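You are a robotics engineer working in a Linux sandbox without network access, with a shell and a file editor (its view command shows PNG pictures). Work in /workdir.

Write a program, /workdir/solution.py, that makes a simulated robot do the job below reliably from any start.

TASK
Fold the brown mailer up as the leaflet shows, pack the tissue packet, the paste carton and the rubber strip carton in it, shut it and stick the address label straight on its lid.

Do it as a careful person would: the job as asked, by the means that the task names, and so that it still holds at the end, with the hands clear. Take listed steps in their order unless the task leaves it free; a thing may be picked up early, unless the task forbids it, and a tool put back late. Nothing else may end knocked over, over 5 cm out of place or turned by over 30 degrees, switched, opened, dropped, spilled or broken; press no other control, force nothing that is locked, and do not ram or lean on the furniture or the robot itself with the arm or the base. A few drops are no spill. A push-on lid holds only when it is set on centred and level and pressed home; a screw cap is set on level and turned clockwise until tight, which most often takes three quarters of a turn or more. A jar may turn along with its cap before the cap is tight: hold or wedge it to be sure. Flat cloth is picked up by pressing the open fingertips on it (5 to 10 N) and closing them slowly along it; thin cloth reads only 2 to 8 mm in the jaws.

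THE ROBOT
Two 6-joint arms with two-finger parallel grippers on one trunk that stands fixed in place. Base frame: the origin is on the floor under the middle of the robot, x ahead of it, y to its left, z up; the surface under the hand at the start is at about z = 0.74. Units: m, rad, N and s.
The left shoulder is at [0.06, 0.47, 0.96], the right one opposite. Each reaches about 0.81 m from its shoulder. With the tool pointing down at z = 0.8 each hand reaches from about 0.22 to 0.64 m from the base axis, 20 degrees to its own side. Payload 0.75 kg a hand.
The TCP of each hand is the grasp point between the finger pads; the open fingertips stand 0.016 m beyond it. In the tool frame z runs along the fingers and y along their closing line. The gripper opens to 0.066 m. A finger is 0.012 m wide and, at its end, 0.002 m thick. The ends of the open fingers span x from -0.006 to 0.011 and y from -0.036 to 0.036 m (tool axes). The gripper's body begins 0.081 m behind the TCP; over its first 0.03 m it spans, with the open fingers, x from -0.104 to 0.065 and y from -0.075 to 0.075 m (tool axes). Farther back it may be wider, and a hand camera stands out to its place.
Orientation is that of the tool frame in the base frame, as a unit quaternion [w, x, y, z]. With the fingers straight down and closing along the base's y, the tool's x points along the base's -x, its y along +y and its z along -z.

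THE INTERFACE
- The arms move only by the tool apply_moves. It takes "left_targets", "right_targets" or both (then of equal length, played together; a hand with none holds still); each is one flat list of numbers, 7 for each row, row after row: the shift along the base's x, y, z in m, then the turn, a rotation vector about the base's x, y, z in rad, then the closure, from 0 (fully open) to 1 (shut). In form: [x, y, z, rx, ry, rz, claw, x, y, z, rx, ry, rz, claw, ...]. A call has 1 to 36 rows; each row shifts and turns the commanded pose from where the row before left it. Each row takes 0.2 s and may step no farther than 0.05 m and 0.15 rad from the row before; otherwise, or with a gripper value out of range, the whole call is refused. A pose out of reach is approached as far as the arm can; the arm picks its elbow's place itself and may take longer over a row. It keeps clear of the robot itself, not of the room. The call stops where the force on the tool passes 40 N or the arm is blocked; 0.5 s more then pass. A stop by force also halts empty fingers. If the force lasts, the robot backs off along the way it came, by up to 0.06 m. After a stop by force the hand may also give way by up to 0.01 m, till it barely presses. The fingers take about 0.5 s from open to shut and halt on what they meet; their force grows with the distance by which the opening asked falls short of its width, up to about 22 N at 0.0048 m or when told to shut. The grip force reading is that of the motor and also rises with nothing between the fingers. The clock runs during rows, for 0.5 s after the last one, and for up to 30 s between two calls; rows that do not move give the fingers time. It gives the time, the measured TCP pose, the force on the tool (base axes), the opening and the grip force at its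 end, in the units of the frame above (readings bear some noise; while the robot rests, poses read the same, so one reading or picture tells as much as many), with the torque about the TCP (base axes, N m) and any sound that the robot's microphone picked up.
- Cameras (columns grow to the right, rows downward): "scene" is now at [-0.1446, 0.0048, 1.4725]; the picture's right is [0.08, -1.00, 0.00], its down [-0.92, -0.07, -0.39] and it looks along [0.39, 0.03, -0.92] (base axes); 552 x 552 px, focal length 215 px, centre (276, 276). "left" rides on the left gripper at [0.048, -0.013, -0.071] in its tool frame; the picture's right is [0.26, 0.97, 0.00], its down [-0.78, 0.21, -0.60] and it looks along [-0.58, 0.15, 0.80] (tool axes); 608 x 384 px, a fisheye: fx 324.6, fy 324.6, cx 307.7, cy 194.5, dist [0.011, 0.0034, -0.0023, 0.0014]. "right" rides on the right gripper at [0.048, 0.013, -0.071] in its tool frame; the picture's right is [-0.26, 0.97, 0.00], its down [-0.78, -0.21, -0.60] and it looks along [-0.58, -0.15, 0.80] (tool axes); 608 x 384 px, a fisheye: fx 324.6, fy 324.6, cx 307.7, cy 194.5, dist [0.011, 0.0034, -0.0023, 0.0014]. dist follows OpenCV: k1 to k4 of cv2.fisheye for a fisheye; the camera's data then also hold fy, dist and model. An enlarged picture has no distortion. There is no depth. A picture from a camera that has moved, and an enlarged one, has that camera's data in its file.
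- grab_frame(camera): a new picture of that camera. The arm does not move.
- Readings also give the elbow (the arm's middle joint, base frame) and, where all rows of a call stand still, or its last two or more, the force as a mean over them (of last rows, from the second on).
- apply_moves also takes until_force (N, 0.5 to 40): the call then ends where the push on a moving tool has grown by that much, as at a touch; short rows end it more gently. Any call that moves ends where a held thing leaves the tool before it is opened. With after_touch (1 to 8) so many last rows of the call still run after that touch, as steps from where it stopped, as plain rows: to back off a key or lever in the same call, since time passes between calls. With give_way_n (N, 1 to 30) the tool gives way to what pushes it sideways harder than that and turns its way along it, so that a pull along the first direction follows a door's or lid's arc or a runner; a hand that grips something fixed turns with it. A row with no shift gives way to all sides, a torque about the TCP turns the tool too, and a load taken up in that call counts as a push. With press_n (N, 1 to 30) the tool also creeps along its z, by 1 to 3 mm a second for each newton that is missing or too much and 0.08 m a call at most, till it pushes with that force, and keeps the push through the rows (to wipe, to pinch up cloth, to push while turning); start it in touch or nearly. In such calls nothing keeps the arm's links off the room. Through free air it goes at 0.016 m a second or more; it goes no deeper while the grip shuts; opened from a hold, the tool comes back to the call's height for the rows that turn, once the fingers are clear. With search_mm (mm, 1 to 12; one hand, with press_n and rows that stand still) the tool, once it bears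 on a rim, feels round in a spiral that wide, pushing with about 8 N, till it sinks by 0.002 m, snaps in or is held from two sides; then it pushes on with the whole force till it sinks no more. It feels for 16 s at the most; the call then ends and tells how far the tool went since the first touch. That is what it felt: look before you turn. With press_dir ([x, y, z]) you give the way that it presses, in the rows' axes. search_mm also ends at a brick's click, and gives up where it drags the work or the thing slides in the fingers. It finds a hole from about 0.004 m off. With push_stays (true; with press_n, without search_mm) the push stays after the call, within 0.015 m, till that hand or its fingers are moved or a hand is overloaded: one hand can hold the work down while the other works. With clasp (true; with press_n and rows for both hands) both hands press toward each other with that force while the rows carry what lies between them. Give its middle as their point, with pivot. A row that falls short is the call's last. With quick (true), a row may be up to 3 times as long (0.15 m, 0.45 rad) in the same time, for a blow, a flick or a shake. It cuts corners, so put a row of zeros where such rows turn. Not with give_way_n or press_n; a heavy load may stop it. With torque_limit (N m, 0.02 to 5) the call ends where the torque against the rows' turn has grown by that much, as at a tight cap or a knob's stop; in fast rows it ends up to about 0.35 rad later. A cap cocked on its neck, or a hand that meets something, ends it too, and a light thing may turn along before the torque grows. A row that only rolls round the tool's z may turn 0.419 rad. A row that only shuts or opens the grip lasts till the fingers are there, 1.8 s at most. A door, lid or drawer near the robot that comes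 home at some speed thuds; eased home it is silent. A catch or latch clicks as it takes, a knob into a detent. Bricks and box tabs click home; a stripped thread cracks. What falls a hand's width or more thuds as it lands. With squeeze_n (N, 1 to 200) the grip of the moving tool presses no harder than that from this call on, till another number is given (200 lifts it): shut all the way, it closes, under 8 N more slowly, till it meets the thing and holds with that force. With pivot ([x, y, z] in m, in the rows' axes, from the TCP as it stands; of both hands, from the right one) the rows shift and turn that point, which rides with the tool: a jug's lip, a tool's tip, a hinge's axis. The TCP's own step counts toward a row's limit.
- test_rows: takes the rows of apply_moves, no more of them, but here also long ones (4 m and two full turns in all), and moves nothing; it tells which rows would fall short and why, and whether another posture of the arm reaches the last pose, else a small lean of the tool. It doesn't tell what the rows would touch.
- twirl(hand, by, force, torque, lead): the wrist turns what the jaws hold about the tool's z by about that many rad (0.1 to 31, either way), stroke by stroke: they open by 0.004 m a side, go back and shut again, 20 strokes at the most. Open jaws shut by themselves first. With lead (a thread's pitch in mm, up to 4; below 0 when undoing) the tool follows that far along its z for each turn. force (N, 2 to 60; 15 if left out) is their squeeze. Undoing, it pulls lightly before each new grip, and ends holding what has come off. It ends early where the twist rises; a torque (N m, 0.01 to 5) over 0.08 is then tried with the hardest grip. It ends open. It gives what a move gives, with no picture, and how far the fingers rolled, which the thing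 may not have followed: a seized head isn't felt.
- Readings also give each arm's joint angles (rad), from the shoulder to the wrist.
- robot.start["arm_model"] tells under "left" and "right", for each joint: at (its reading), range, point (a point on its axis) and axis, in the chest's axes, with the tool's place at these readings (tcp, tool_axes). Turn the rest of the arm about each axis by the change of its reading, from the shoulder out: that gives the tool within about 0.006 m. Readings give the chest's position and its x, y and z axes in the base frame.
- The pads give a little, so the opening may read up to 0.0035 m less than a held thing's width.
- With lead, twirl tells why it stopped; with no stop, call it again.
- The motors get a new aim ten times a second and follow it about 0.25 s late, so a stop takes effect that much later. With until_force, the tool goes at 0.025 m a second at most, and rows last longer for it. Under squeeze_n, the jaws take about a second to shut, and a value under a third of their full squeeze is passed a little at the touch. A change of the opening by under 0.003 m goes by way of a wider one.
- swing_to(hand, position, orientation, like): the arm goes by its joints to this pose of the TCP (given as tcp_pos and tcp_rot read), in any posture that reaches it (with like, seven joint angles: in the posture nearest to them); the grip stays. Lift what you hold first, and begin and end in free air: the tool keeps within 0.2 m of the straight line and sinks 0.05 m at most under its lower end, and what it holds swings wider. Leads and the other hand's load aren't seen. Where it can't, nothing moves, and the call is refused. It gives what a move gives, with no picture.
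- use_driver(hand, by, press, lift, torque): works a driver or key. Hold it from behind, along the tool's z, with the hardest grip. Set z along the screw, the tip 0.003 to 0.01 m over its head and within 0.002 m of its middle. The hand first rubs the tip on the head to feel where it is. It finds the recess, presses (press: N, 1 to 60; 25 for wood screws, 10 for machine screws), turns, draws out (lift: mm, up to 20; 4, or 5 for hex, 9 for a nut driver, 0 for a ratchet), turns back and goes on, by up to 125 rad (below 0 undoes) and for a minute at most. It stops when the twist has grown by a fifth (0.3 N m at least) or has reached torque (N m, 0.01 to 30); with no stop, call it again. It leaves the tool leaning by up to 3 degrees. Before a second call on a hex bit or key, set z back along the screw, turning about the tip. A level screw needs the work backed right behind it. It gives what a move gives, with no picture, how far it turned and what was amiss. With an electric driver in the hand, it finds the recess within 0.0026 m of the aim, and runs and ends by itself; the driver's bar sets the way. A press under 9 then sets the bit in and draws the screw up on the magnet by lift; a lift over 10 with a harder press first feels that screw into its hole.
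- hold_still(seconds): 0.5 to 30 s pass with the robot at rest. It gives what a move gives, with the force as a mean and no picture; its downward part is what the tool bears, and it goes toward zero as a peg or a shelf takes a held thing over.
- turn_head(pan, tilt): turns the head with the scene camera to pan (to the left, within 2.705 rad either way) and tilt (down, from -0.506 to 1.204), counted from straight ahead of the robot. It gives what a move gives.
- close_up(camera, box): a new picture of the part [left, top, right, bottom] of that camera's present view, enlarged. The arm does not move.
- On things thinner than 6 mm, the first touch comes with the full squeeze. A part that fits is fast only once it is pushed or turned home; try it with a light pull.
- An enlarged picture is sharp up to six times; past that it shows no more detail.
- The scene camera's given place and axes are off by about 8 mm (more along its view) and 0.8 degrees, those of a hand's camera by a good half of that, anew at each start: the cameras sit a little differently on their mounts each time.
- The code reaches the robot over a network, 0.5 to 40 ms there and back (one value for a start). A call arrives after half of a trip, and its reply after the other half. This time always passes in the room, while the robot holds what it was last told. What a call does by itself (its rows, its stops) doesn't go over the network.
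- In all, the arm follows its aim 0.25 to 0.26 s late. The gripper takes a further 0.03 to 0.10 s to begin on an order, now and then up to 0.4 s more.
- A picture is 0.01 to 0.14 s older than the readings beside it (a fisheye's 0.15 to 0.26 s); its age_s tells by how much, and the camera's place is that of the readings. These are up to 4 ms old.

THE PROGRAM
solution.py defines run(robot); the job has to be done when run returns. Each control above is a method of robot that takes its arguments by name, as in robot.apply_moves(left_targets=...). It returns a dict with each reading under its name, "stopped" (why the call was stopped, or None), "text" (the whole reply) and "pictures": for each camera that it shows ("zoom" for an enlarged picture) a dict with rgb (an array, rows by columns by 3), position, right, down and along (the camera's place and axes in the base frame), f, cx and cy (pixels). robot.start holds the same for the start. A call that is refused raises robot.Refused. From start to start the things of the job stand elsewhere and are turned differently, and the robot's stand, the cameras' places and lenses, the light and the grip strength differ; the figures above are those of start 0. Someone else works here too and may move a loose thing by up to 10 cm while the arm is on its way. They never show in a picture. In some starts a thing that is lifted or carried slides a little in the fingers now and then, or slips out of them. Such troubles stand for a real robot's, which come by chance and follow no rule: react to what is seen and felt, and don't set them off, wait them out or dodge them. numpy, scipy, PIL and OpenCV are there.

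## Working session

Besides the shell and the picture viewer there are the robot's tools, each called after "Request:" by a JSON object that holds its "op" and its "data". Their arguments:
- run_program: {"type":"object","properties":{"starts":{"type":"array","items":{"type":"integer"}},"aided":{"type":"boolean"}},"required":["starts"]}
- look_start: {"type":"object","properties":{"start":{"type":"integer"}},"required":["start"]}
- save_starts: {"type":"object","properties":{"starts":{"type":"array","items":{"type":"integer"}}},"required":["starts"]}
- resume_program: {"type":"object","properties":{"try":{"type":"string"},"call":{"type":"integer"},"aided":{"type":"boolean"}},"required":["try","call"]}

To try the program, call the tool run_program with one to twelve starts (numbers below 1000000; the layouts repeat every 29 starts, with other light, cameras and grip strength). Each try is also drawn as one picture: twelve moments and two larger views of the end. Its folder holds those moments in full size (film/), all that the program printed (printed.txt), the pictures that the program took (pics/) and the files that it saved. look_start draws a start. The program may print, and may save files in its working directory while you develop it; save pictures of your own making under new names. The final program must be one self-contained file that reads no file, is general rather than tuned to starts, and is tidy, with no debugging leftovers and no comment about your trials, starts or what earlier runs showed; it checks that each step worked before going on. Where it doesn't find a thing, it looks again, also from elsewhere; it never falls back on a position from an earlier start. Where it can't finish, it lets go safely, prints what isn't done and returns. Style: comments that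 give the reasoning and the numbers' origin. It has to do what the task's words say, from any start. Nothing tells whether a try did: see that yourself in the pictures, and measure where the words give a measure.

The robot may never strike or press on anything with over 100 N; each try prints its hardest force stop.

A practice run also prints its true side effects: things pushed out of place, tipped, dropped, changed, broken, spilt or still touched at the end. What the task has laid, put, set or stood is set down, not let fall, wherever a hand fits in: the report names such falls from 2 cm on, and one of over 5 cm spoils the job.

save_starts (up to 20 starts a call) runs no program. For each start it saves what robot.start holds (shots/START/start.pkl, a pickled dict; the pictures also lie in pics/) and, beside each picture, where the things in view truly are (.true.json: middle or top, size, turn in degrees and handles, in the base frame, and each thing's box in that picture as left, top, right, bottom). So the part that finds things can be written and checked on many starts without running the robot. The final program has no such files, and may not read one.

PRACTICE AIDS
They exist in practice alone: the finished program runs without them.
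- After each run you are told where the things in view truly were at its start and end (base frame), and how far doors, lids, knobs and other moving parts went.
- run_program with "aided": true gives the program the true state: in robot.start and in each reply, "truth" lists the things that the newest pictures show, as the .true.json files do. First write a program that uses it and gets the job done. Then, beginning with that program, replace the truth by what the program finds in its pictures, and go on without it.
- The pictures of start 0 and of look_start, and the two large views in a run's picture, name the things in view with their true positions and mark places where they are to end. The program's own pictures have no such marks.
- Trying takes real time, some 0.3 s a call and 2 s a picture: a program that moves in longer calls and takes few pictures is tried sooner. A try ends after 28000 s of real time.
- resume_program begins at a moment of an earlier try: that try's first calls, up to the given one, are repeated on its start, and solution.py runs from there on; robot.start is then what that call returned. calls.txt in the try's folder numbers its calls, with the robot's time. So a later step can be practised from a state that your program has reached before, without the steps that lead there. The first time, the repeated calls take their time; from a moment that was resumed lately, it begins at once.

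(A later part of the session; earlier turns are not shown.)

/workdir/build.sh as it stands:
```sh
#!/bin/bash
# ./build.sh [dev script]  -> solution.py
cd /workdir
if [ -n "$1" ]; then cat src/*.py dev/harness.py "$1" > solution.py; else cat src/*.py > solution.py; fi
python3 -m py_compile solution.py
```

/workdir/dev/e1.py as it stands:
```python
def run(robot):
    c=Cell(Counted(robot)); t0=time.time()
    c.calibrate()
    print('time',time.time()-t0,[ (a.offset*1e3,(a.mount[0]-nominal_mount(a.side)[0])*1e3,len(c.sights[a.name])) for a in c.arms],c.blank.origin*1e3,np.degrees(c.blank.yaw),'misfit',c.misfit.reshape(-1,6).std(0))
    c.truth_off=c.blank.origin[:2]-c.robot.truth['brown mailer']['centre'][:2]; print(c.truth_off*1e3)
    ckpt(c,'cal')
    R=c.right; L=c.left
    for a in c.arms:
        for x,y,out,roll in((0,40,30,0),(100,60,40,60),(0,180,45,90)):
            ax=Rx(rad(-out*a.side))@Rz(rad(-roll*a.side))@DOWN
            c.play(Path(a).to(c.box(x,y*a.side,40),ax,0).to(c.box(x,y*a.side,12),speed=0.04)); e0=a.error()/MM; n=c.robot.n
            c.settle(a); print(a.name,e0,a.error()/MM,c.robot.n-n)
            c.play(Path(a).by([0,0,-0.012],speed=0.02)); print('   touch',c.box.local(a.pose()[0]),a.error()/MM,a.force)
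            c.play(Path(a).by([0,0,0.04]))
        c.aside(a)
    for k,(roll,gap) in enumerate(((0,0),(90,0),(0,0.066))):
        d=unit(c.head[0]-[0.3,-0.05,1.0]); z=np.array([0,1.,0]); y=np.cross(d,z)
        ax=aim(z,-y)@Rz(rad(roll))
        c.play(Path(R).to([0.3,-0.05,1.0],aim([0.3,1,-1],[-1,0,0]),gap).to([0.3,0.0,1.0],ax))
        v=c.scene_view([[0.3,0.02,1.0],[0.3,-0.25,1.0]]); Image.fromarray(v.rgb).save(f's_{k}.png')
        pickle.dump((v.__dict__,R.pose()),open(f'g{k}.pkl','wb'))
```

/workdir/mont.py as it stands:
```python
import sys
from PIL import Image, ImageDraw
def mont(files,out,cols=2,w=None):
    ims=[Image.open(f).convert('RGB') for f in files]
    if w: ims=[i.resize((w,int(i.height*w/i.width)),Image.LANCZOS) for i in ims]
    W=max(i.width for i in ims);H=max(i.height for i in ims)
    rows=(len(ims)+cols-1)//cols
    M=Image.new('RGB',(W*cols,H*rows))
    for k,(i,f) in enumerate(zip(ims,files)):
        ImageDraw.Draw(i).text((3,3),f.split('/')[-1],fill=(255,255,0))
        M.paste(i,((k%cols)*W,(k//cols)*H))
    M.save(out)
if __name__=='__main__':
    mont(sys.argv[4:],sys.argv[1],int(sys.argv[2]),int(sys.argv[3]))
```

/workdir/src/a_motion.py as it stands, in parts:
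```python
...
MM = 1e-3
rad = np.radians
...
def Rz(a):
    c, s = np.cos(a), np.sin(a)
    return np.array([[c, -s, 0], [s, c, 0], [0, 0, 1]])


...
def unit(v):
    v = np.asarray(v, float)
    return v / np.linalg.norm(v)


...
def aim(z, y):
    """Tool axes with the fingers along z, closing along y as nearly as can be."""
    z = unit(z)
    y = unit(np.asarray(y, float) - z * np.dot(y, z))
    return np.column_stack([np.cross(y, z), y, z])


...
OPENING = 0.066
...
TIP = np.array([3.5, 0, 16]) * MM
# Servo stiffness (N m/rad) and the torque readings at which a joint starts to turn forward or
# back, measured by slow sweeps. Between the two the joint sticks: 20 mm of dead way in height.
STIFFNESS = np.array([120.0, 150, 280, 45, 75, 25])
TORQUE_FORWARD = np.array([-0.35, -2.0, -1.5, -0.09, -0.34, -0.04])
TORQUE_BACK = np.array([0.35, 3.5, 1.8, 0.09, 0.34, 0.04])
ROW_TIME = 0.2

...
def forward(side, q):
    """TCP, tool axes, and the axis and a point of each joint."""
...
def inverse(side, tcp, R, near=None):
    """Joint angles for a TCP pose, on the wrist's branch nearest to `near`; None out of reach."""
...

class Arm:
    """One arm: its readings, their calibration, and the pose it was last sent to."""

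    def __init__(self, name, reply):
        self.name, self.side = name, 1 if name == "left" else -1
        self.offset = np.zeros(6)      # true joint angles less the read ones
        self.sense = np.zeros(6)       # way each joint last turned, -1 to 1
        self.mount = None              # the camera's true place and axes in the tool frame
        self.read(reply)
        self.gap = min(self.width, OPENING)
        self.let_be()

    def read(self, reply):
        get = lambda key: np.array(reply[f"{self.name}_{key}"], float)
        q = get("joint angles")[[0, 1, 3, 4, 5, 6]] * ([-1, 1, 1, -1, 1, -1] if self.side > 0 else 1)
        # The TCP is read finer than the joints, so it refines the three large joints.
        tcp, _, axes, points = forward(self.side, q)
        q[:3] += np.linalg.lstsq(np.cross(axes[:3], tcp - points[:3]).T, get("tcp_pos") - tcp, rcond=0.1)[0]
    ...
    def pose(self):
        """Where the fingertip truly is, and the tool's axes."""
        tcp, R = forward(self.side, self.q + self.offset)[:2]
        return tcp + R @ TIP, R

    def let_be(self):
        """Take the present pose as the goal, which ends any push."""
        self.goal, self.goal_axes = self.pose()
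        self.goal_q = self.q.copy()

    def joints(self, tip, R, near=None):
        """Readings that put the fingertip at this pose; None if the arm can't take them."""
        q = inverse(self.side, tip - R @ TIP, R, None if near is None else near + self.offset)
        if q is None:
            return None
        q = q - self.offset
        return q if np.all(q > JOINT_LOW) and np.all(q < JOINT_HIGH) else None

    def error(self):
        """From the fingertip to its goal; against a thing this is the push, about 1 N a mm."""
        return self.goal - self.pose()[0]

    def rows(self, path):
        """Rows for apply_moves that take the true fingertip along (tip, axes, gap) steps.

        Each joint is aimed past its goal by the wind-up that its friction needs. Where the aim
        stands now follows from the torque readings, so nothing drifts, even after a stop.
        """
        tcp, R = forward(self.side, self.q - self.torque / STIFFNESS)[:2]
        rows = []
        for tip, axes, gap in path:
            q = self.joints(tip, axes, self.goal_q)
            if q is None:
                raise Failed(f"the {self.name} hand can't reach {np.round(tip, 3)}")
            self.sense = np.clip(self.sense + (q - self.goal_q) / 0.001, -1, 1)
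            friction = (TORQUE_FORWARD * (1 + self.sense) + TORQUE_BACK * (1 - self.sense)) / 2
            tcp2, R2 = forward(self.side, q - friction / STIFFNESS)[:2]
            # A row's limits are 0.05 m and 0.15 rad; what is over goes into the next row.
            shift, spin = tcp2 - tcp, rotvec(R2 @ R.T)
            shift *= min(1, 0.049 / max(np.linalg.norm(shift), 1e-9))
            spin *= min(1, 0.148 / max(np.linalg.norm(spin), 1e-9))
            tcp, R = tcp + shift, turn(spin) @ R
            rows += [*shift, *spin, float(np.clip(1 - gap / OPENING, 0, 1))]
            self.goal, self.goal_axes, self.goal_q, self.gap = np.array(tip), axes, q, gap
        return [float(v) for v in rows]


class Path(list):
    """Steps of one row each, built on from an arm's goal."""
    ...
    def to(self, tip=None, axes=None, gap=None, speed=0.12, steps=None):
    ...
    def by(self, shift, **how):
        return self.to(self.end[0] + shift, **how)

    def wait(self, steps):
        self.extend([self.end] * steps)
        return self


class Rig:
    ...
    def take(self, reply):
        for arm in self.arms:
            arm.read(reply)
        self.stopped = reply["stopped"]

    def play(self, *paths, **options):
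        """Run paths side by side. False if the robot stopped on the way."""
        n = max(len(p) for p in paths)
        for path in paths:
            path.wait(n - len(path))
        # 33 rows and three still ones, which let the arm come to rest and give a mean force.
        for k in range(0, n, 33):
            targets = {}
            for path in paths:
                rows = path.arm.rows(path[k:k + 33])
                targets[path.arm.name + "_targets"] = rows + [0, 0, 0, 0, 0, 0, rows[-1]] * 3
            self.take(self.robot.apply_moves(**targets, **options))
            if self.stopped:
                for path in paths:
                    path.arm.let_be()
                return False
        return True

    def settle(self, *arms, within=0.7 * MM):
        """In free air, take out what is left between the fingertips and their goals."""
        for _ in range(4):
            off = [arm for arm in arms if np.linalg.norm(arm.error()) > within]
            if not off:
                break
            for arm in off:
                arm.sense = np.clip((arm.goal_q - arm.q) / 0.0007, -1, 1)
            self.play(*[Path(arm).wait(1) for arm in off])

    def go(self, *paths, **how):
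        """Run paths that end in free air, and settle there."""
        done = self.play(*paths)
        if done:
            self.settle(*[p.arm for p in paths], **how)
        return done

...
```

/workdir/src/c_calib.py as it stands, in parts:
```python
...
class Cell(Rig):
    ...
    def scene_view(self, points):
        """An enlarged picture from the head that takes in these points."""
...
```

```bash
cd /workdir; python3 - <<'E'
s=open('src/a_motion.py').read()
a=s.index("# Servo stiffness"); b=s.index("ROW_TIME")
s=s[:a]+'''# From slow sweeps: how far each joint's aim leads it per N m of torque read, the middle of the
# torque readings between which it sticks, and the lead that its friction takes (rad). At the
# shoulder that is 20 mm of dead way in height each time it reverses.
GIVE = np.array([7.5, 8.0, 3.9, 20, 12, 20]) * 1e-3
MID_TORQUE = np.array([0, 0.75, 0.15, 0, 0, 0])
WIND_UP = np.array([3.0, 20, 6.5, 2, 4.2, 1.5]) * 1e-3
'''+s[b:]
s=s.replace('''class Arm:
    """One arm''','''def sag(side, q):
    """Lead that the arm's own weight takes at each joint (masses and rates fitted to readings)."""
    _, R, axes, at = forward(side, q)
    masses = ((0.8, 0.3 * at[1] + 0.7 * at[2], 2), (0.73, 0.45 * at[2] + 0.55 * at[3], 4),
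              (0.75, at[3] + R @ [-0.019, 0, 0.095], 6))
    load = sum(m * 9.81 * np.cross(axes, p - at)[:, 2] * (np.arange(6) < n) for m, p, n in masses)
    return load * np.array([0, 3.6, 2.5, 10, 5, 0]) * 1e-3


class Arm:
    """One arm''')
s=s.replace('''        self.gap = min(self.width, OPENING)
        self.let_be()
''','''        self.gap = min(self.width, OPENING)
        # Per joint: a constant part of its aim's lead and its wind-up, learnt from each free move.
        self.lead = np.column_stack([np.zeros(6), WIND_UP])
        self.doubt = np.array([np.diag([0.003, 0.2 * w]) ** 2 for w in WIND_UP])
        self.learnt_at = self.q.copy()
        self.find_aim()
        self.let_be()
''')
a=s.index("    def rows(self, path):"); b=s.index("        rows = []\n        for tip")
s=s[:a]+'''    def find_aim(self):
        """The pose that the motors aim at, from the torques: at the start, and after a stop."""
        self.aim = forward(self.side, self.q + sag(self.side, self.q) + self.lead[:, 0]
                           - (self.torque - MID_TORQUE) * GIVE)[:2]
        self.doubt[:, 0, 0] += 0.002**2

    def learn(self):
        """Kalman step on the leads, from how far a free move ended off its goal."""
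        travel = abs(self.q - self.learnt_at).sum()
        self.learnt_at = self.q.copy()
        for j in range(6):
            P = self.doubt[j] + np.diag([0.001 + 0.003 * min(travel, 1), 0.02 * WIND_UP[j]]) ** 2
            h = np.array([1, self.sense[j]])
            gain = P @ h / (h @ P @ h + 0.0007**2)
            self.lead[j] += gain * np.clip(self.goal_q[j] - self.q[j], -0.02, 0.02)
            self.lead[j, 1] = np.clip(self.lead[j, 1], 0.3 * WIND_UP[j], 2 * WIND_UP[j])
            self.doubt[j] = P - np.outer(gain, h @ P)

    def rows(self, path):
        """Rows for apply_moves that take the true fingertip along (tip, axes, gap) steps.

        Each joint is aimed past its goal by the lead that its load and its friction take.
        """
        tcp, R = self.aim
'''+s[b:]
s=s.replace('''            friction = (TORQUE_FORWARD * (1 + self.sense) + TORQUE_BACK * (1 - self.sense)) / 2
            tcp2, R2 = forward(self.side, q - friction / STIFFNESS)[:2]
''','''            tcp2, R2 = forward(self.side, q + sag(self.side, q) + self.lead[:, 0] + self.sense * self.lead[:, 1])[:2]
''')
s=s.replace('''            shift *= min(1, 0.049 / max(np.linalg.norm(shift), 1e-9))
            spin *= min(1, 0.148 / max(np.linalg.norm(spin), 1e-9))
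''','''            shift = np.round(shift * min(1, 0.049 / max(np.linalg.norm(shift), 1e-9)), 4)
            spin = np.round(spin * min(1, 0.148 / max(np.linalg.norm(spin), 1e-9)), 3)
''')
s=s.replace('''        return [float(v) for v in rows]''','''        self.aim = tcp, R
        return [float(v) for v in rows]''')
s=s.replace('''    def play(self, *paths, **options):
        """Run paths side by side. False if the robot stopped on the way."""''','''    def play(self, *paths, free=False, **options):
        """Run paths side by side; `free` if they end in free air. False if the robot stopped."""''')
s=s.replace('''                    path.arm.let_be()
                return False
        return True''','''                    path.arm.find_aim()
                    path.arm.let_be()
                return False
        for path in paths if free else ():
            path.arm.learn()
        return True''')
s=s.replace("self.play(*[Path(arm).wait(1) for arm in off])","self.play(*[Path(arm).wait(1) for arm in off], free=True)").replace("done = self.play(*paths)","done = self.play(*paths, free=True)").replace("within=0.7 * MM","within=1.0 * MM")
s=s.replace("arm.sense = np.clip((arm.goal_q - arm.q) / 0.0007, -1, 1)","""# A joint within an encoder's step (1.5 mrad) of its goal is left as it is.
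                miss = arm.goal_q - arm.q
                arm.sense = np.where(abs(miss) > 0.0008, np.sign(miss), 0.7 * arm.sense)""")
open('src/a_motion.py','w').write(s)
s=open('src/c_calib.py').read()
s=s.replace("self.play(*paths)","self.play(*paths, free=True)")
open('src/c_calib.py','w').write(s)
s=open('dev/e1.py').read()
s=s.replace("speed=0.04)); e0","speed=0.04),free=True); e0").replace("c.play(Path(a).by([0,0,0.04]))","c.play(Path(a).by([0,0,0.04]),free=True); print('   up',a.error()/MM,a.lead.T*1e3)").replace("-0.012],speed","-0.014],speed")
a=s.index("    for k,(roll,gap)")
s=s[:a]+'''    for k,(roll,gap) in enumerate(((0,0),(-90,0),(0,0.066))):
        p=np.array([0.3,0.1,0.97]); d=unit(c.head[0]-p); z=unit(np.cross(d,[1,0,0])); z*=np.sign(z[1]); z=unit(z+np.cross(d,z)*0.0)
        ax=aim(z,np.cross(d,z))@Rz(rad(roll))
        if k==0: c.play(Path(R).to([0.3,0.0,0.95],aim([0.0,1,-1],[-1,0,0]),gap))
        try: c.play(Path(R).to(p,ax,gap))
        except Failed as e: print(e,R.joints(p,ax),inverse(-1,p,ax)); R.let_be(); continue
        v=c.scene_view([p+[0,0.02,0],p-[0,0.25,0]]); Image.fromarray(v.rgb).save(f's_{k}.png')
        pickle.dump((v.__dict__,R.pose()),open(f'g{k}.pkl','wb'))
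'''
open('dev/e1.py','w').write(s)
E
./build.sh dev/e1.py
```

```text
(no output)
```

Request:
{"op": "run_program", "data": {"starts": [13], "aided": true}}

```text
start 13: the program ran to its end; ended at 123 s after 70 calls; force stops 0; side effects: none; picture: runs/008_start13/film.png
truly, at the start (base frame, m): brown mailer middle [0.341, -0.026, 0.75], turned -90.0 degrees; tissue packet middle [0.413, 0.273, 0.757], turned 120.0 degrees; brown mailer inside top [0.345, -0.026, 0.752], turned -90.0 degrees; paste carton middle [0.302, 0.379, 0.758], turned -155.0 degrees; rubber strip carton middle [0.531, 0.151, 0.757], turned -98.0 degrees; address label middle [0.411, -0.346, 0.824], turned -90.0 degrees; brown mailer right outer wall middle [0.34, -0.148, 0.75], turned to 0.0 degrees (shut 90.0, open 0.0); brown mailer right back ear middle [0.415, -0.137, 0.75], turned to 0.0 degrees (shut 90.0, open 0.0); brown mailer right wall top middle [0.339, -0.181, 0.75], turned to -0.0 degrees (shut 90.0, open 0.0); brown mailer right front ear middle [0.265, -0.136, 0.75], turned to -0.0 degrees (shut 90.0, open 0.0); brown mailer back wall middle [0.417, -0.026, 0.75], turned to -0.0 degrees (shut 90.0, open 0.0); brown mailer front wall middle [0.264, -0.025, 0.75], turned to 0.0 degrees (shut 90.0, open 0.0); packing board middle [0.413, -0.026, 0.744], turned -90.0 degrees; brown mailer right inner wall middle [0.339, -0.212, 0.75], turned to -0.0 degrees (shut 90.0, open 0.0); brown mailer left inner wall middle [0.342, 0.16, 0.75], turned to -0.0 degrees (shut 90.0, open 0.0); brown mailer left wall top middle [0.342, 0.129, 0.75], turned to -0.0 degrees (shut 90.0, open 0.0)
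truly, at the end (base frame, m): brown mailer middle [0.341, -0.026, 0.75], turned -90.0 degrees; tissue packet middle [0.413, 0.273, 0.757], turned 120.0 degrees; brown mailer inside top [0.345, -0.026, 0.752], turned -90.0 degrees; paste carton middle [0.302, 0.379, 0.758], turned -155.0 degrees; rubber strip carton middle [0.531, 0.151, 0.757], turned -98.0 degrees; address label middle [0.411, -0.346, 0.824], turned -90.0 degrees; brown mailer front wall middle [0.265, -0.025, 0.75], turned to 0.0 degrees (shut 90.0, open 0.0); brown mailer left front ear middle [0.267, 0.085, 0.75], turned to 0.0 degrees (shut 90.0, open 0.0); brown mailer left outer wall middle [0.342, 0.097, 0.751], turned to 0.1 degrees (shut 90.0, open 0.0); brown mailer back wall middle [0.418, -0.027, 0.75], turned to -0.0 degrees (shut 90.0, open 0.0); packing board middle [0.413, -0.026, 0.744], turned -90.0 degrees; brown mailer right front ear middle [0.265, -0.136, 0.75], turned to 0.0 degrees (shut 90.0, open 0.0); brown mailer left wall top middle [0.342, 0.129, 0.751], turned to -0.0 degrees (shut 90.0, open 0.0); brown mailer right outer wall middle [0.34, -0.148, 0.751], turned to 0.0 degrees (shut 90.0, open 0.0); brown mailer left back ear middle [0.417, 0.084, 0.751], turned to 0.1 degrees (shut 90.0, open 0.0); brown mailer left inner wall middle [0.343, 0.16, 0.751], turned to 0.1 degrees (shut 90.0, open 0.0)
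truly, parts that move: brown mailer right outer wall turns from 90 (shut) to 0 (open) degrees: 0 at the start, 0 to 0 on the way, 0 at the end; brown mailer right back ear turns from 90 (shut) to 0 (open) degrees: 0 at the start, 0 to 0.1 on the way, 0.1 at the end; brown mailer right wall top turns from 90 (shut) to 0 (open) degrees: -0 at the start, -0.2 to -0 on the way, -0.2 at the end; brown mailer right front ear turns from 90 (shut) to 0 (open) degrees: -0 at the start, -0 to -0 on the way, 0 at the end; brown mailer back wall turns from 90 (shut) to 0 (open) degrees: -0 at the start, -0 to -0 on the way, -0 at the end; brown mailer front wall turns from 90 (shut) to 0 (open) degrees: 0 at the start, 0 to 0 on the way, 0 at the end; brown mailer right inner wall turns from 90 (shut) to 0 (open) degrees: -0 at the start, -0 to 0.2 on the way, 0.1 at the end; brown mailer left inner wall turns from 90 (shut) to 0 (open) degrees: -0 at the start, -0 to 0.1 on the way, 0.1 at the end
time 64.33409070968628 [(array([ -3.5,   3.7,  -7.8, -36.1, -40.5, -53.3]), array([ 1.8,  3.4, -0.4]), 7), (array([-10. ,   3.4,  -2.9, -13.9,  12.1, -99.5]), array([-3.3, -2. , -1.2]), 8)] [344.3 -31.2 749. ] -1.0112746357503906 misfit [2.1 1.3 1.7 0.8 1.3 0.5]
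[ 3.3 -5.2]
CKPT cal call 34 t=41.1
left [-1.4  0.9 -4.5] [0.4 0.6 0.3] 3
   touch [ 0.3 37.7  1.6] [-0.3  2.3 -3.6] [-8.3 10.3  8.7]
   up [ 1.7  1.4 -1.5] [[  3.7  -4.1   7.   -9.6 -10.5   4.2]
 [  3.2  18.8   6.4   1.4   4.2   2.1]]
left [-4.1 -1.3 -1. ] [0.8 0.3 0.4] 2
   touch [102.6  58.1   5.3] [-2.6  1.9 -7.3] [-10.6   9.3  11.6]
   up [-0.3 -2.5  1.6] [[ 2.8  0.2 -2.4 -9.6  8.9  6.3]
 [ 2.5 18.3  6.2  1.8  4.4  2.6]]
left [-2.6 -0.8  1.3] [-0.5  0.   0.5] 3
   touch [  4.3 177.1   6.3] [-4.2  2.9 -8.3] [-7.1  4.2 13.5]
   up [ 0.3 -0.2 -1. ] [[  2.3  -2.7  -3.6  13.8   8.5 -17.4]
 [  2.5  17.2   5.8   2.4   3.8   3. ]]
right [-0.5 -1.3  2.8] [-0.   0.2 -0.2] 2
   touch [  1.9 -37.8   3. ] [-1.9 -2.2 -5. ] [ -7.5 -10.3  11.6]
   up [-0.2 -0.8 -0.2] [[ -4.4  -5.    7.7  15.8  -2.8 -13.9]
 [  2.3  19.2   5.7   2.7   3.7   1.7]]
right [-1.8  0.6 -3. ] [ 0.8 -0.2 -0. ] 1
   touch [102.3 -56.1   5.5] [-2.4 -3.8 -7.5] [-8.2 -7.3 13.4]
   up [ 0.9 -0.6  3.2] [[-4.6 -2.1  1.8  3.9  3.1 -5.3]
 [ 2.2 22.4  7.3  3.1  3.3  2.2]]
right [0.  0.9 2.2] [-0.7 -0.8 -1.4] 4
   touch [   6.  -176.4    6.4] [-6.1 -3.5 -8.4] [-6.4 -2.8 16.3]
   up [ 1.9 -0.9  1.4] [[ -8.5  -2.1  -7.2 -16.9   8.2  15.5]
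 [  2.3  18.    6.    2.6   3.2   2.7]]
the right hand can't reach [0.3 0.1 1. ] [1.  0.7 1.8 2.5 1.1 3. ] [1.  0.7 1.7 2.5 1.1 2.9]
the right hand can't reach [0.3 0.  1. ] [1.  0.7 1.8 2.5 1.2 1.4] [1.  0.7 1.7 2.5 1.1 1.3]
the right hand can't reach [0.3 0.1 1. ] [1.  0.7 1.8 2.5 1.1 3. ] [1.  0.7 1.7 2.5 1.1 2.9]
```

```bash
cd /workdir && ls && wc -l src/*.py dev/*.py && cat build.sh last.sh
```

```text
__pycache__
build.sh
dev
last.sh
mont.py
my
pics
runs
shots
solution.py
src
start0
  298 src/a_motion.py
  183 src/b_vision.py
  164 src/c_calib.py
   23 dev/e1.py
   50 dev/harness.py
   33 dev/kin0.py
   61 dev/vis0.py
  812 total
#!/bin/bash
# ./build.sh [dev script]  -> solution.py
cd /workdir
if [ -n "$1" ]; then cat src/*.py dev/harness.py "$1" > solution.py; else cat src/*.py > solution.py; fi
python3 -m py_compile solution.py
#!/bin/bash
# montage of the last run's s_*.png (optional: glob, cols, width)
cd /workdir; rm -f my/a.png; R=${R:-$(ls -d runs/* | tail -1)}; python3 mont.py my/a.png ${2:-4} ${3:-350} $(eval ls $R/s_${1:-*}.png)
```

```bash
cd /workdir && cat src/a_motion.py dev/harness.py dev/e1.py
```

```text
import numpy as np
import cv2
from scipy.ndimage import map_coordinates
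from scipy.optimize import least_squares
from scipy.spatial.transform import Rotation

MM = 1e-3
rad = np.radians
EX, EY, EZ = np.eye(3)


class Failed(Exception):
    """A step that could not be done; the text says which."""


def Rx(a):
    c, s = np.cos(a), np.sin(a)
    return np.array([[1, 0, 0], [0, c, -s], [0, s, c]])


def Ry(a):
    c, s = np.cos(a), np.sin(a)
    return np.array([[c, 0, s], [0, 1, 0], [-s, 0, c]])


def Rz(a):
    c, s = np.cos(a), np.sin(a)
    return np.array([[c, -s, 0], [s, c, 0], [0, 0, 1]])


def rotvec(R):
    return Rotation.from_matrix(R).as_rotvec()


def turn(v):
    return cv2.Rodrigues(np.asarray(v, float))[0]


def unit(v):
    v = np.asarray(v, float)
    return v / np.linalg.norm(v)


def wrap(a):
    return (a + np.pi) % (2 * np.pi) - np.pi


def aim(z, y):
    """Tool axes with the fingers along z, closing along y as nearly as can be."""
    z = unit(z)
    y = unit(np.asarray(y, float) - z * np.dot(y, z))
    return np.column_stack([np.cross(y, z), y, z])


# ---------------------------------------------------------------- the arms

DOWN = np.diag([-1.0, 1.0, -1.0])
# Link lengths, from robot.start["arm_model"].
UPPER, UPPER_LEAN, FORE, HAND = np.hypot(0.06, 0.3), np.arctan2(0.06, 0.3), 0.2997, 0.1997
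WRIST_TO_TOOL = np.array([[0, 0, 1.0], [0, 1, 0], [-1, 0, 0]])
JOINT_LOW = np.array([-3.0, -1.78, 0.30, -3.0, -1.80, -3.0])
JOINT_HIGH = np.array([3.0, 1.19, 3.05, 3.0, 2.17, 3.0])
OPENING = 0.066
# Middle of the shut fingers' end, in tool axes. All hand paths are paths of this point.
TIP = np.array([3.5, 0, 16]) * MM
# From slow sweeps: how far each joint's aim leads it per N m of torque read, the middle of the
# torque readings between which it sticks, and the lead that its friction takes (rad). At the
# shoulder that is 20 mm of dead way in height each time it reverses.
GIVE = np.array([7.5, 8.0, 3.9, 20, 12, 20]) * 1e-3
MID_TORQUE = np.array([0, 0.75, 0.15, 0, 0, 0])
WIND_UP = np.array([3.0, 20, 6.5, 2, 4.2, 1.5]) * 1e-3
ROW_TIME = 0.2


def shoulder(side):
    return np.array([0.06, 0.47 * side, 0.96])


def forward(side, q):
    """TCP, tool axes, and the axis and a point of each joint."""
    S = shoulder(side)
    R1 = Rz(q[0])
    E = S + R1 @ Ry(q[1]) @ [0.06, 0, 0.3]
    R3 = R1 @ Ry(q[1] + q[2] - np.pi / 2)
    W = E + R3[:, 0] * FORE
    R4 = R3 @ Rx(q[3])
    R5 = R4 @ Ry(q[4])
    R6 = R5 @ Rx(q[5])
    axes = np.array([EZ, R1[:, 1], R1[:, 1], R3[:, 0], R4[:, 1], R5[:, 0]])
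    return W + R6[:, 0] * HAND, R6 @ WRIST_TO_TOOL, axes, np.array([S, S, E, W, W, W])


def inverse(side, tcp, R, near=None):
    """Joint angles for a TCP pose, on the wrist's branch nearest to `near`; None out of reach."""
    w = tcp - R[:, 2] * HAND - shoulder(side)
    d = np.linalg.norm(w)
    if not 0.05 < d < UPPER + FORE:
        return None
    q1 = np.arctan2(w[1], w[0])
    q2 = (np.arctan2(np.hypot(w[0], w[1]), w[2]) - UPPER_LEAN
          - np.arccos((UPPER**2 + d * d - FORE**2) / (2 * UPPER * d)))
    q3 = np.pi + UPPER_LEAN - np.arccos((UPPER**2 + FORE**2 - d * d) / (2 * UPPER * FORE))
    M = (Rz(q1) @ Ry(q2 + q3 - np.pi / 2)).T @ R @ WRIST_TO_TOOL.T
    q4, q5, q6 = np.arctan2(M[1, 0], -M[2, 0]), np.arccos(np.clip(M[0, 0], -1, 1)), np.arctan2(M[0, 1], M[0, 2])
    q = np.array([q1, q2, q3, q4, q5, q6])
    if near is None:
        return q
    flipped = np.array([q1, q2, q3, q4 + np.pi, -q5, q6 + np.pi])
    return min((near + wrap(q - near), near + wrap(flipped - near)), key=lambda v: abs(v - near).sum())


def sag(side, q):
    """Lead that the arm's own weight takes at each joint (masses and rates fitted to readings)."""
    _, R, axes, at = forward(side, q)
    masses = ((0.8, 0.3 * at[1] + 0.7 * at[2], 2), (0.73, 0.45 * at[2] + 0.55 * at[3], 4),
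              (0.75, at[3] + R @ [-0.019, 0, 0.095], 6))
    load = sum(m * 9.81 * np.cross(axes, p - at)[:, 2] * (np.arange(6) < n) for m, p, n in masses)
    return load * np.array([0, 3.6, 2.5, 10, 5, 0]) * 1e-3


class Arm:
    """One arm: its readings, their calibration, and the pose it was last sent to."""

    def __init__(self, name, reply):
        self.name, self.side = name, 1 if name == "left" else -1
        self.offset = np.zeros(6)      # true joint angles less the read ones
        self.sense = np.zeros(6)       # way each joint last turned, -1 to 1
        self.mount = None              # the camera's true place and axes in the tool frame
        self.read(reply)
        self.gap = min(self.width, OPENING)
        # Per joint: a constant part of its aim's lead and its wind-up, learnt from each free move.
        self.lead = np.column_stack([np.zeros(6), WIND_UP])
        self.doubt = np.array([np.diag([0.003, 0.2 * w]) ** 2 for w in WIND_UP])
        self.learnt_at = self.q.copy()
        self.find_aim()
        self.let_be()

    def read(self, reply):
        get = lambda key: np.array(reply[f"{self.name}_{key}"], float)
        q = get("joint angles")[[0, 1, 3, 4, 5, 6]] * ([-1, 1, 1, -1, 1, -1] if self.side > 0 else 1)
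        # The TCP is read finer than the joints, so it refines the three large joints.
        tcp, _, axes, points = forward(self.side, q)
        q[:3] += np.linalg.lstsq(np.cross(axes[:3], tcp - points[:3]).T, get("tcp_pos") - tcp, rcond=0.1)[0]
        self.q, self.width = q, float(get("width"))
        force = get("mean force" if f"{self.name}_mean force" in reply else "wrist_force")
        # The force reading stands for the large joints' torques, the moment for the wrist's.
        self.torque = np.r_[np.cross(axes[:3], points[3] - points[:3]) @ force, axes[3:] @ get("moment")]
        self.force = force

    def pose(self):
        """Where the fingertip truly is, and the tool's axes."""
        tcp, R = forward(self.side, self.q + self.offset)[:2]
        return tcp + R @ TIP, R

    def let_be(self):
        """Take the present pose as the goal, which ends any push."""
        self.goal, self.goal_axes = self.pose()
        self.goal_q = self.q.copy()

    def joints(self, tip, R, near=None):
        """Readings that put the fingertip at this pose; None if the arm can't take them."""
        q = inverse(self.side, tip - R @ TIP, R, None if near is None else near + self.offset)
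        if q is None:
            return None
        q = q - self.offset
        return q if np.all(q > JOINT_LOW) and np.all(q < JOINT_HIGH) else None

    def error(self):
        """From the fingertip to its goal; against a thing this is the push, about 1 N a mm."""
        return self.goal - self.pose()[0]

    def find_aim(self):
        """The pose that the motors aim at, from the torques: at the start, and after a stop."""
        self.aim = forward(self.side, self.q + sag(self.side, self.q) + self.lead[:, 0]
                           - (self.torque - MID_TORQUE) * GIVE)[:2]
        self.doubt[:, 0, 0] += 0.002**2

    def learn(self):
        """Kalman step on the leads, from how far a free move ended off its goal."""
        travel = abs(self.q - self.learnt_at).sum()
        self.learnt_at = self.q.copy()
        for j in range(6):
            P = self.doubt[j] + np.diag([0.001 + 0.003 * min(travel, 1), 0.02 * WIND_UP[j]]) ** 2
            h = np.array([1, self.sense[j]])
            gain = P @ h / (h @ P @ h + 0.0007**2)
            self.lead[j] += gain * np.clip(self.goal_q[j] - self.q[j], -0.02, 0.02)
            self.lead[j, 1] = np.clip(self.lead[j, 1], 0.3 * WIND_UP[j], 2 * WIND_UP[j])
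            self.doubt[j] = P - np.outer(gain, h @ P)

    def rows(self, path):
        """Rows for apply_moves that take the true fingertip along (tip, axes, gap) steps.

        Each joint is aimed past its goal by the lead that its load and its friction take.
        """
        tcp, R = self.aim
        rows = []
        for tip, axes, gap in path:
            q = self.joints(tip, axes, self.goal_q)
            if q is None:
                raise Failed(f"the {self.name} hand can't reach {np.round(tip, 3)}")
            self.sense = np.clip(self.sense + (q - self.goal_q) / 0.001, -1, 1)
            tcp2, R2 = forward(self.side, q + sag(self.side, q) + self.lead[:, 0] + self.sense * self.lead[:, 1])[:2]
            # A row's limits are 0.05 m and 0.15 rad; what is over goes into the next row.
            shift, spin = tcp2 - tcp, rotvec(R2 @ R.T)
            shift = np.round(shift * min(1, 0.049 / max(np.linalg.norm(shift), 1e-9)), 4)
            spin = np.round(spin * min(1, 0.148 / max(np.linalg.norm(spin), 1e-9)), 3)
            tcp, R = tcp + shift, turn(spin) @ R
            rows += [*shift, *spin, float(np.clip(1 - gap / OPENING, 0, 1))]
            self.goal, self.goal_axes, self.goal_q, self.gap = np.array(tip), axes, q, gap
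        self.aim = tcp, R
        return [float(v) for v in rows]


class Path(list):
    """Steps of one row each, built on from an arm's goal."""

    def __init__(self, arm):
        super().__init__()
        self.arm, self.end = arm, (arm.goal, arm.goal_axes, arm.gap)

    def to(self, tip=None, axes=None, gap=None, speed=0.12, steps=None):
        p0, R0, g0 = self.end
        p1 = p0 if tip is None else np.asarray(tip, float)
        spin = np.zeros(3) if axes is None else rotvec(axes @ R0.T)
        g1 = g0 if gap is None else gap
        n = steps or int(max(1, np.ceil(np.linalg.norm(p1 - p0) / (speed * ROW_TIME)),
                             np.ceil(np.linalg.norm(spin) / min(0.11, speed)), np.ceil(abs(g1 - g0) / 0.02)))
        for k in np.arange(1, n + 1) / n:
            self.append((p0 + (p1 - p0) * k, turn(spin * k) @ R0, g0 + (g1 - g0) * k))
        self.end = self[-1]
        return self

    def by(self, shift, **how):
        return self.to(self.end[0] + shift, **how)

    def wait(self, steps):
        self.extend([self.end] * steps)
        return self


class Rig:
    """The robot's calls, with both arms kept up to date."""

    def __init__(self, robot):
        self.robot = robot
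        self.left, self.right = Arm("left", robot.start), Arm("right", robot.start)
        self.arms = (self.left, self.right)
        self.stopped = None

    def take(self, reply):
        for arm in self.arms:
            arm.read(reply)
        self.stopped = reply["stopped"]

    def play(self, *paths, free=False, **options):
        """Run paths side by side; `free` if they end in free air. False if the robot stopped."""
        n = max(len(p) for p in paths)
        for path in paths:
            path.wait(n - len(path))
        # 33 rows and three still ones, which let the arm come to rest and give a mean force.
        for k in range(0, n, 33):
            targets = {}
            for path in paths:
                rows = path.arm.rows(path[k:k + 33])
                targets[path.arm.name + "_targets"] = rows + [0, 0, 0, 0, 0, 0, rows[-1]] * 3
            self.take(self.robot.apply_moves(**targets, **options))
            if self.stopped:
                for path in paths:
                    path.arm.find_aim()
                    path.arm.let_be()
                return False
        for path in paths if free else ():
            path.arm.learn()
        return True

    def settle(self, *arms, within=1.0 * MM):
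        """In free air, take out what is left between the fingertips and their goals."""
        for _ in range(4):
            off = [arm for arm in arms if np.linalg.norm(arm.error()) > within]
            if not off:
                break
            for arm in off:
                # A joint within an encoder's step (1.5 mrad) of its goal is left as it is.
                miss = arm.goal_q - arm.q
                arm.sense = np.where(abs(miss) > 0.0008, np.sign(miss), 0.7 * arm.sense)
            self.play(*[Path(arm).wait(1) for arm in off], free=True)

    def go(self, *paths, **how):
        """Run paths that end in free air, and settle there."""
        done = self.play(*paths, free=True)
        if done:
            self.settle(*[p.arm for p in paths], **how)
        return done

    def picture(self, camera, box=None):
        if box is None:
            return View(self.robot.grab_frame(camera=camera)["pictures"][camera])
        return View(self.robot.close_up(camera=camera, box=[int(v) for v in box])["pictures"]["zoom"])
"""Dev only: call counting, checkpoints for resume_program, truth printing."""
import pickle, glob, os, time
from PIL import Image
np.set_printoptions(precision=1, suppress=True, linewidth=200)
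class Counted:
    def __init__(s, robot, n=0):
        s._r=robot; s.n=n; s.start=robot.start; s.Refused=robot.Refused; s.truth={}; s.t=0; s.note(robot.start)
    def note(s,r):
        for t in r.get('truth',[]) or []: s.truth[t['name']]=dict(t,n=s.n)
        s.t=r.get('t',s.t)
    def __getattr__(s,k):
        f=getattr(s._r,k)
        def g(**kw):
            r=f(**kw); s.n+=1; s.note(r)
            if r.get('stopped'): print('   STOP call',s.n,r['stopped'][:110])
            return r
        return g
def ckpt(c,name):
    c.take(c.robot.hold_still(seconds=0.5))
    rb=c.robot; c.robot=None
    pickle.dump((rb.n,{k:(v if not isinstance(v,(Arm,tuple)) or k=='head' else None) for k,v in c.__dict__.items() if k not in('left','right','arms')},c.left.__dict__,c.right.__dict__),open(f'ck_{name}.pkl','wb')) if False else None
    import io
    class P(pickle.Pickler):
        def reducer_override(s,o):
            if isinstance(o,type) and globals().get(o.__name__) is o and o.__module__==Arm.__module__: return eval,("__import__('builtins')._G[%r]"%o.__name__,)
            return NotImplemented
    with open(f'ck_{name}.pkl','wb') as f: P(f).dump((rb.n,c))
    c.robot=rb; print(f'CKPT {name} call {rb.n} t={rb.t}')
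def restore(robot,run,name,cls=None):
    import builtins; builtins._G=globals()
    n,c=pickle.load(open(glob.glob(f'/workdir/runs/{run}*/ck_{name}.pkl')[0],'rb'))
    if cls: c.__class__=cls
    c.robot=Counted(robot,n); c.take(robot.start); return c
SHORT={'front wall':'F','back wall':'B','lid':'Lid','tuck flap':'Tk','left front ear':'lfe','right front ear':'rfe','left back ear':'lbe','right back ear':'rbe','left outer wall':'lo','left wall top':'lt','left inner wall':'li','right outer wall':'ro','right wall top':'rt','right inner wall':'ri','left lid wing':'lw','right lid wing':'rw'}
def state(c):
    T=c.robot.truth; out=[]
    for k,v in SHORT.items():
        t=T.get('brown mailer '+k)
        if t and t['n']>=c.robot.n-1 and abs(t['now'])>0.5: out.append(f"{v}={t['now']:.0f}")
    m=T.get('brown mailer')
    if m: out.append('box%s yaw%.0f tilt%s'%(c.blank.local(np.array(m['centre'])).round(0),m['yaw']+90,m['tilt']))
    return ' '.join(out)
def show(c,tag,hands=(),save=True):
    v=c.scene_view(c.box([[-110,160,0],[-110,-160,0],[130,0,150]])); k=len(glob.glob('s_*.png'))
    Image.fromarray(v.rgb).save(f's_{k:02d}_{tag}.png')
    print(tag,'|',state(c),'|',' '.join('%s tip%s err%s w%.1f'%(a.name[0],c.box.local(a.pose()[0]),a.error()/MM,a.width/MM) for a in c.arms if a.goal[2]<0.96))
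    for a in hands: Image.fromarray(c.picture(a.name).rgb).save(f's_{k:02d}_{tag}_{a.name[0]}.png')
    return v
def sync_truth(c):
    c.picture('scene'); m=c.robot.truth['brown mailer']; c.box=Frame(*(np.array(m['centre'][:2])+c.truth_off),rad(m['yaw']+90))
def run(robot):
    c=Cell(Counted(robot)); t0=time.time()
    c.calibrate()
    print('time',time.time()-t0,[ (a.offset*1e3,(a.mount[0]-nominal_mount(a.side)[0])*1e3,len(c.sights[a.name])) for a in c.arms],c.blank.origin*1e3,np.degrees(c.blank.yaw),'misfit',c.misfit.reshape(-1,6).std(0))
    c.truth_off=c.blank.origin[:2]-c.robot.truth['brown mailer']['centre'][:2]; print(c.truth_off*1e3)
    ckpt(c,'cal')
    R=c.right; L=c.left
    for a in c.arms:
        for x,y,out,roll in((0,40,30,0),(100,60,40,60),(0,180,45,90)):
            ax=Rx(rad(-out*a.side))@Rz(rad(-roll*a.side))@DOWN
            c.play(Path(a).to(c.box(x,y*a.side,40),ax,0).to(c.box(x,y*a.side,12),speed=0.04),free=True); e0=a.error()/MM; n=c.robot.n
            c.settle(a); print(a.name,e0,a.error()/MM,c.robot.n-n)
            c.play(Path(a).by([0,0,-0.014],speed=0.02)); print('   touch',c.box.local(a.pose()[0]),a.error()/MM,a.force)
            c.play(Path(a).by([0,0,0.04]),free=True); print('   up',a.error()/MM,a.lead.T*1e3)
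        c.aside(a)
    for k,(roll,gap) in enumerate(((0,0),(-90,0),(0,0.066))):
        p=np.array([0.3,0.1,0.97]); d=unit(c.head[0]-p); z=unit(np.cross(d,[1,0,0])); z*=np.sign(z[1]); z=unit(z+np.cross(d,z)*0.0)
        ax=aim(z,np.cross(d,z))@Rz(rad(roll))
        if k==0: c.play(Path(R).to([0.3,0.0,0.95],aim([0.0,1,-1],[-1,0,0]),gap))
        try: c.play(Path(R).to(p,ax,gap))
        except Failed as e: print(e,R.joints(p,ax),inverse(-1,p,ax)); R.let_be(); continue
        v=c.scene_view([p+[0,0.02,0],p-[0,0.25,0]]); Image.fromarray(v.rgb).save(f's_{k}.png')
        pickle.dump((v.__dict__,R.pose()),open(f'g{k}.pkl','wb'))
```

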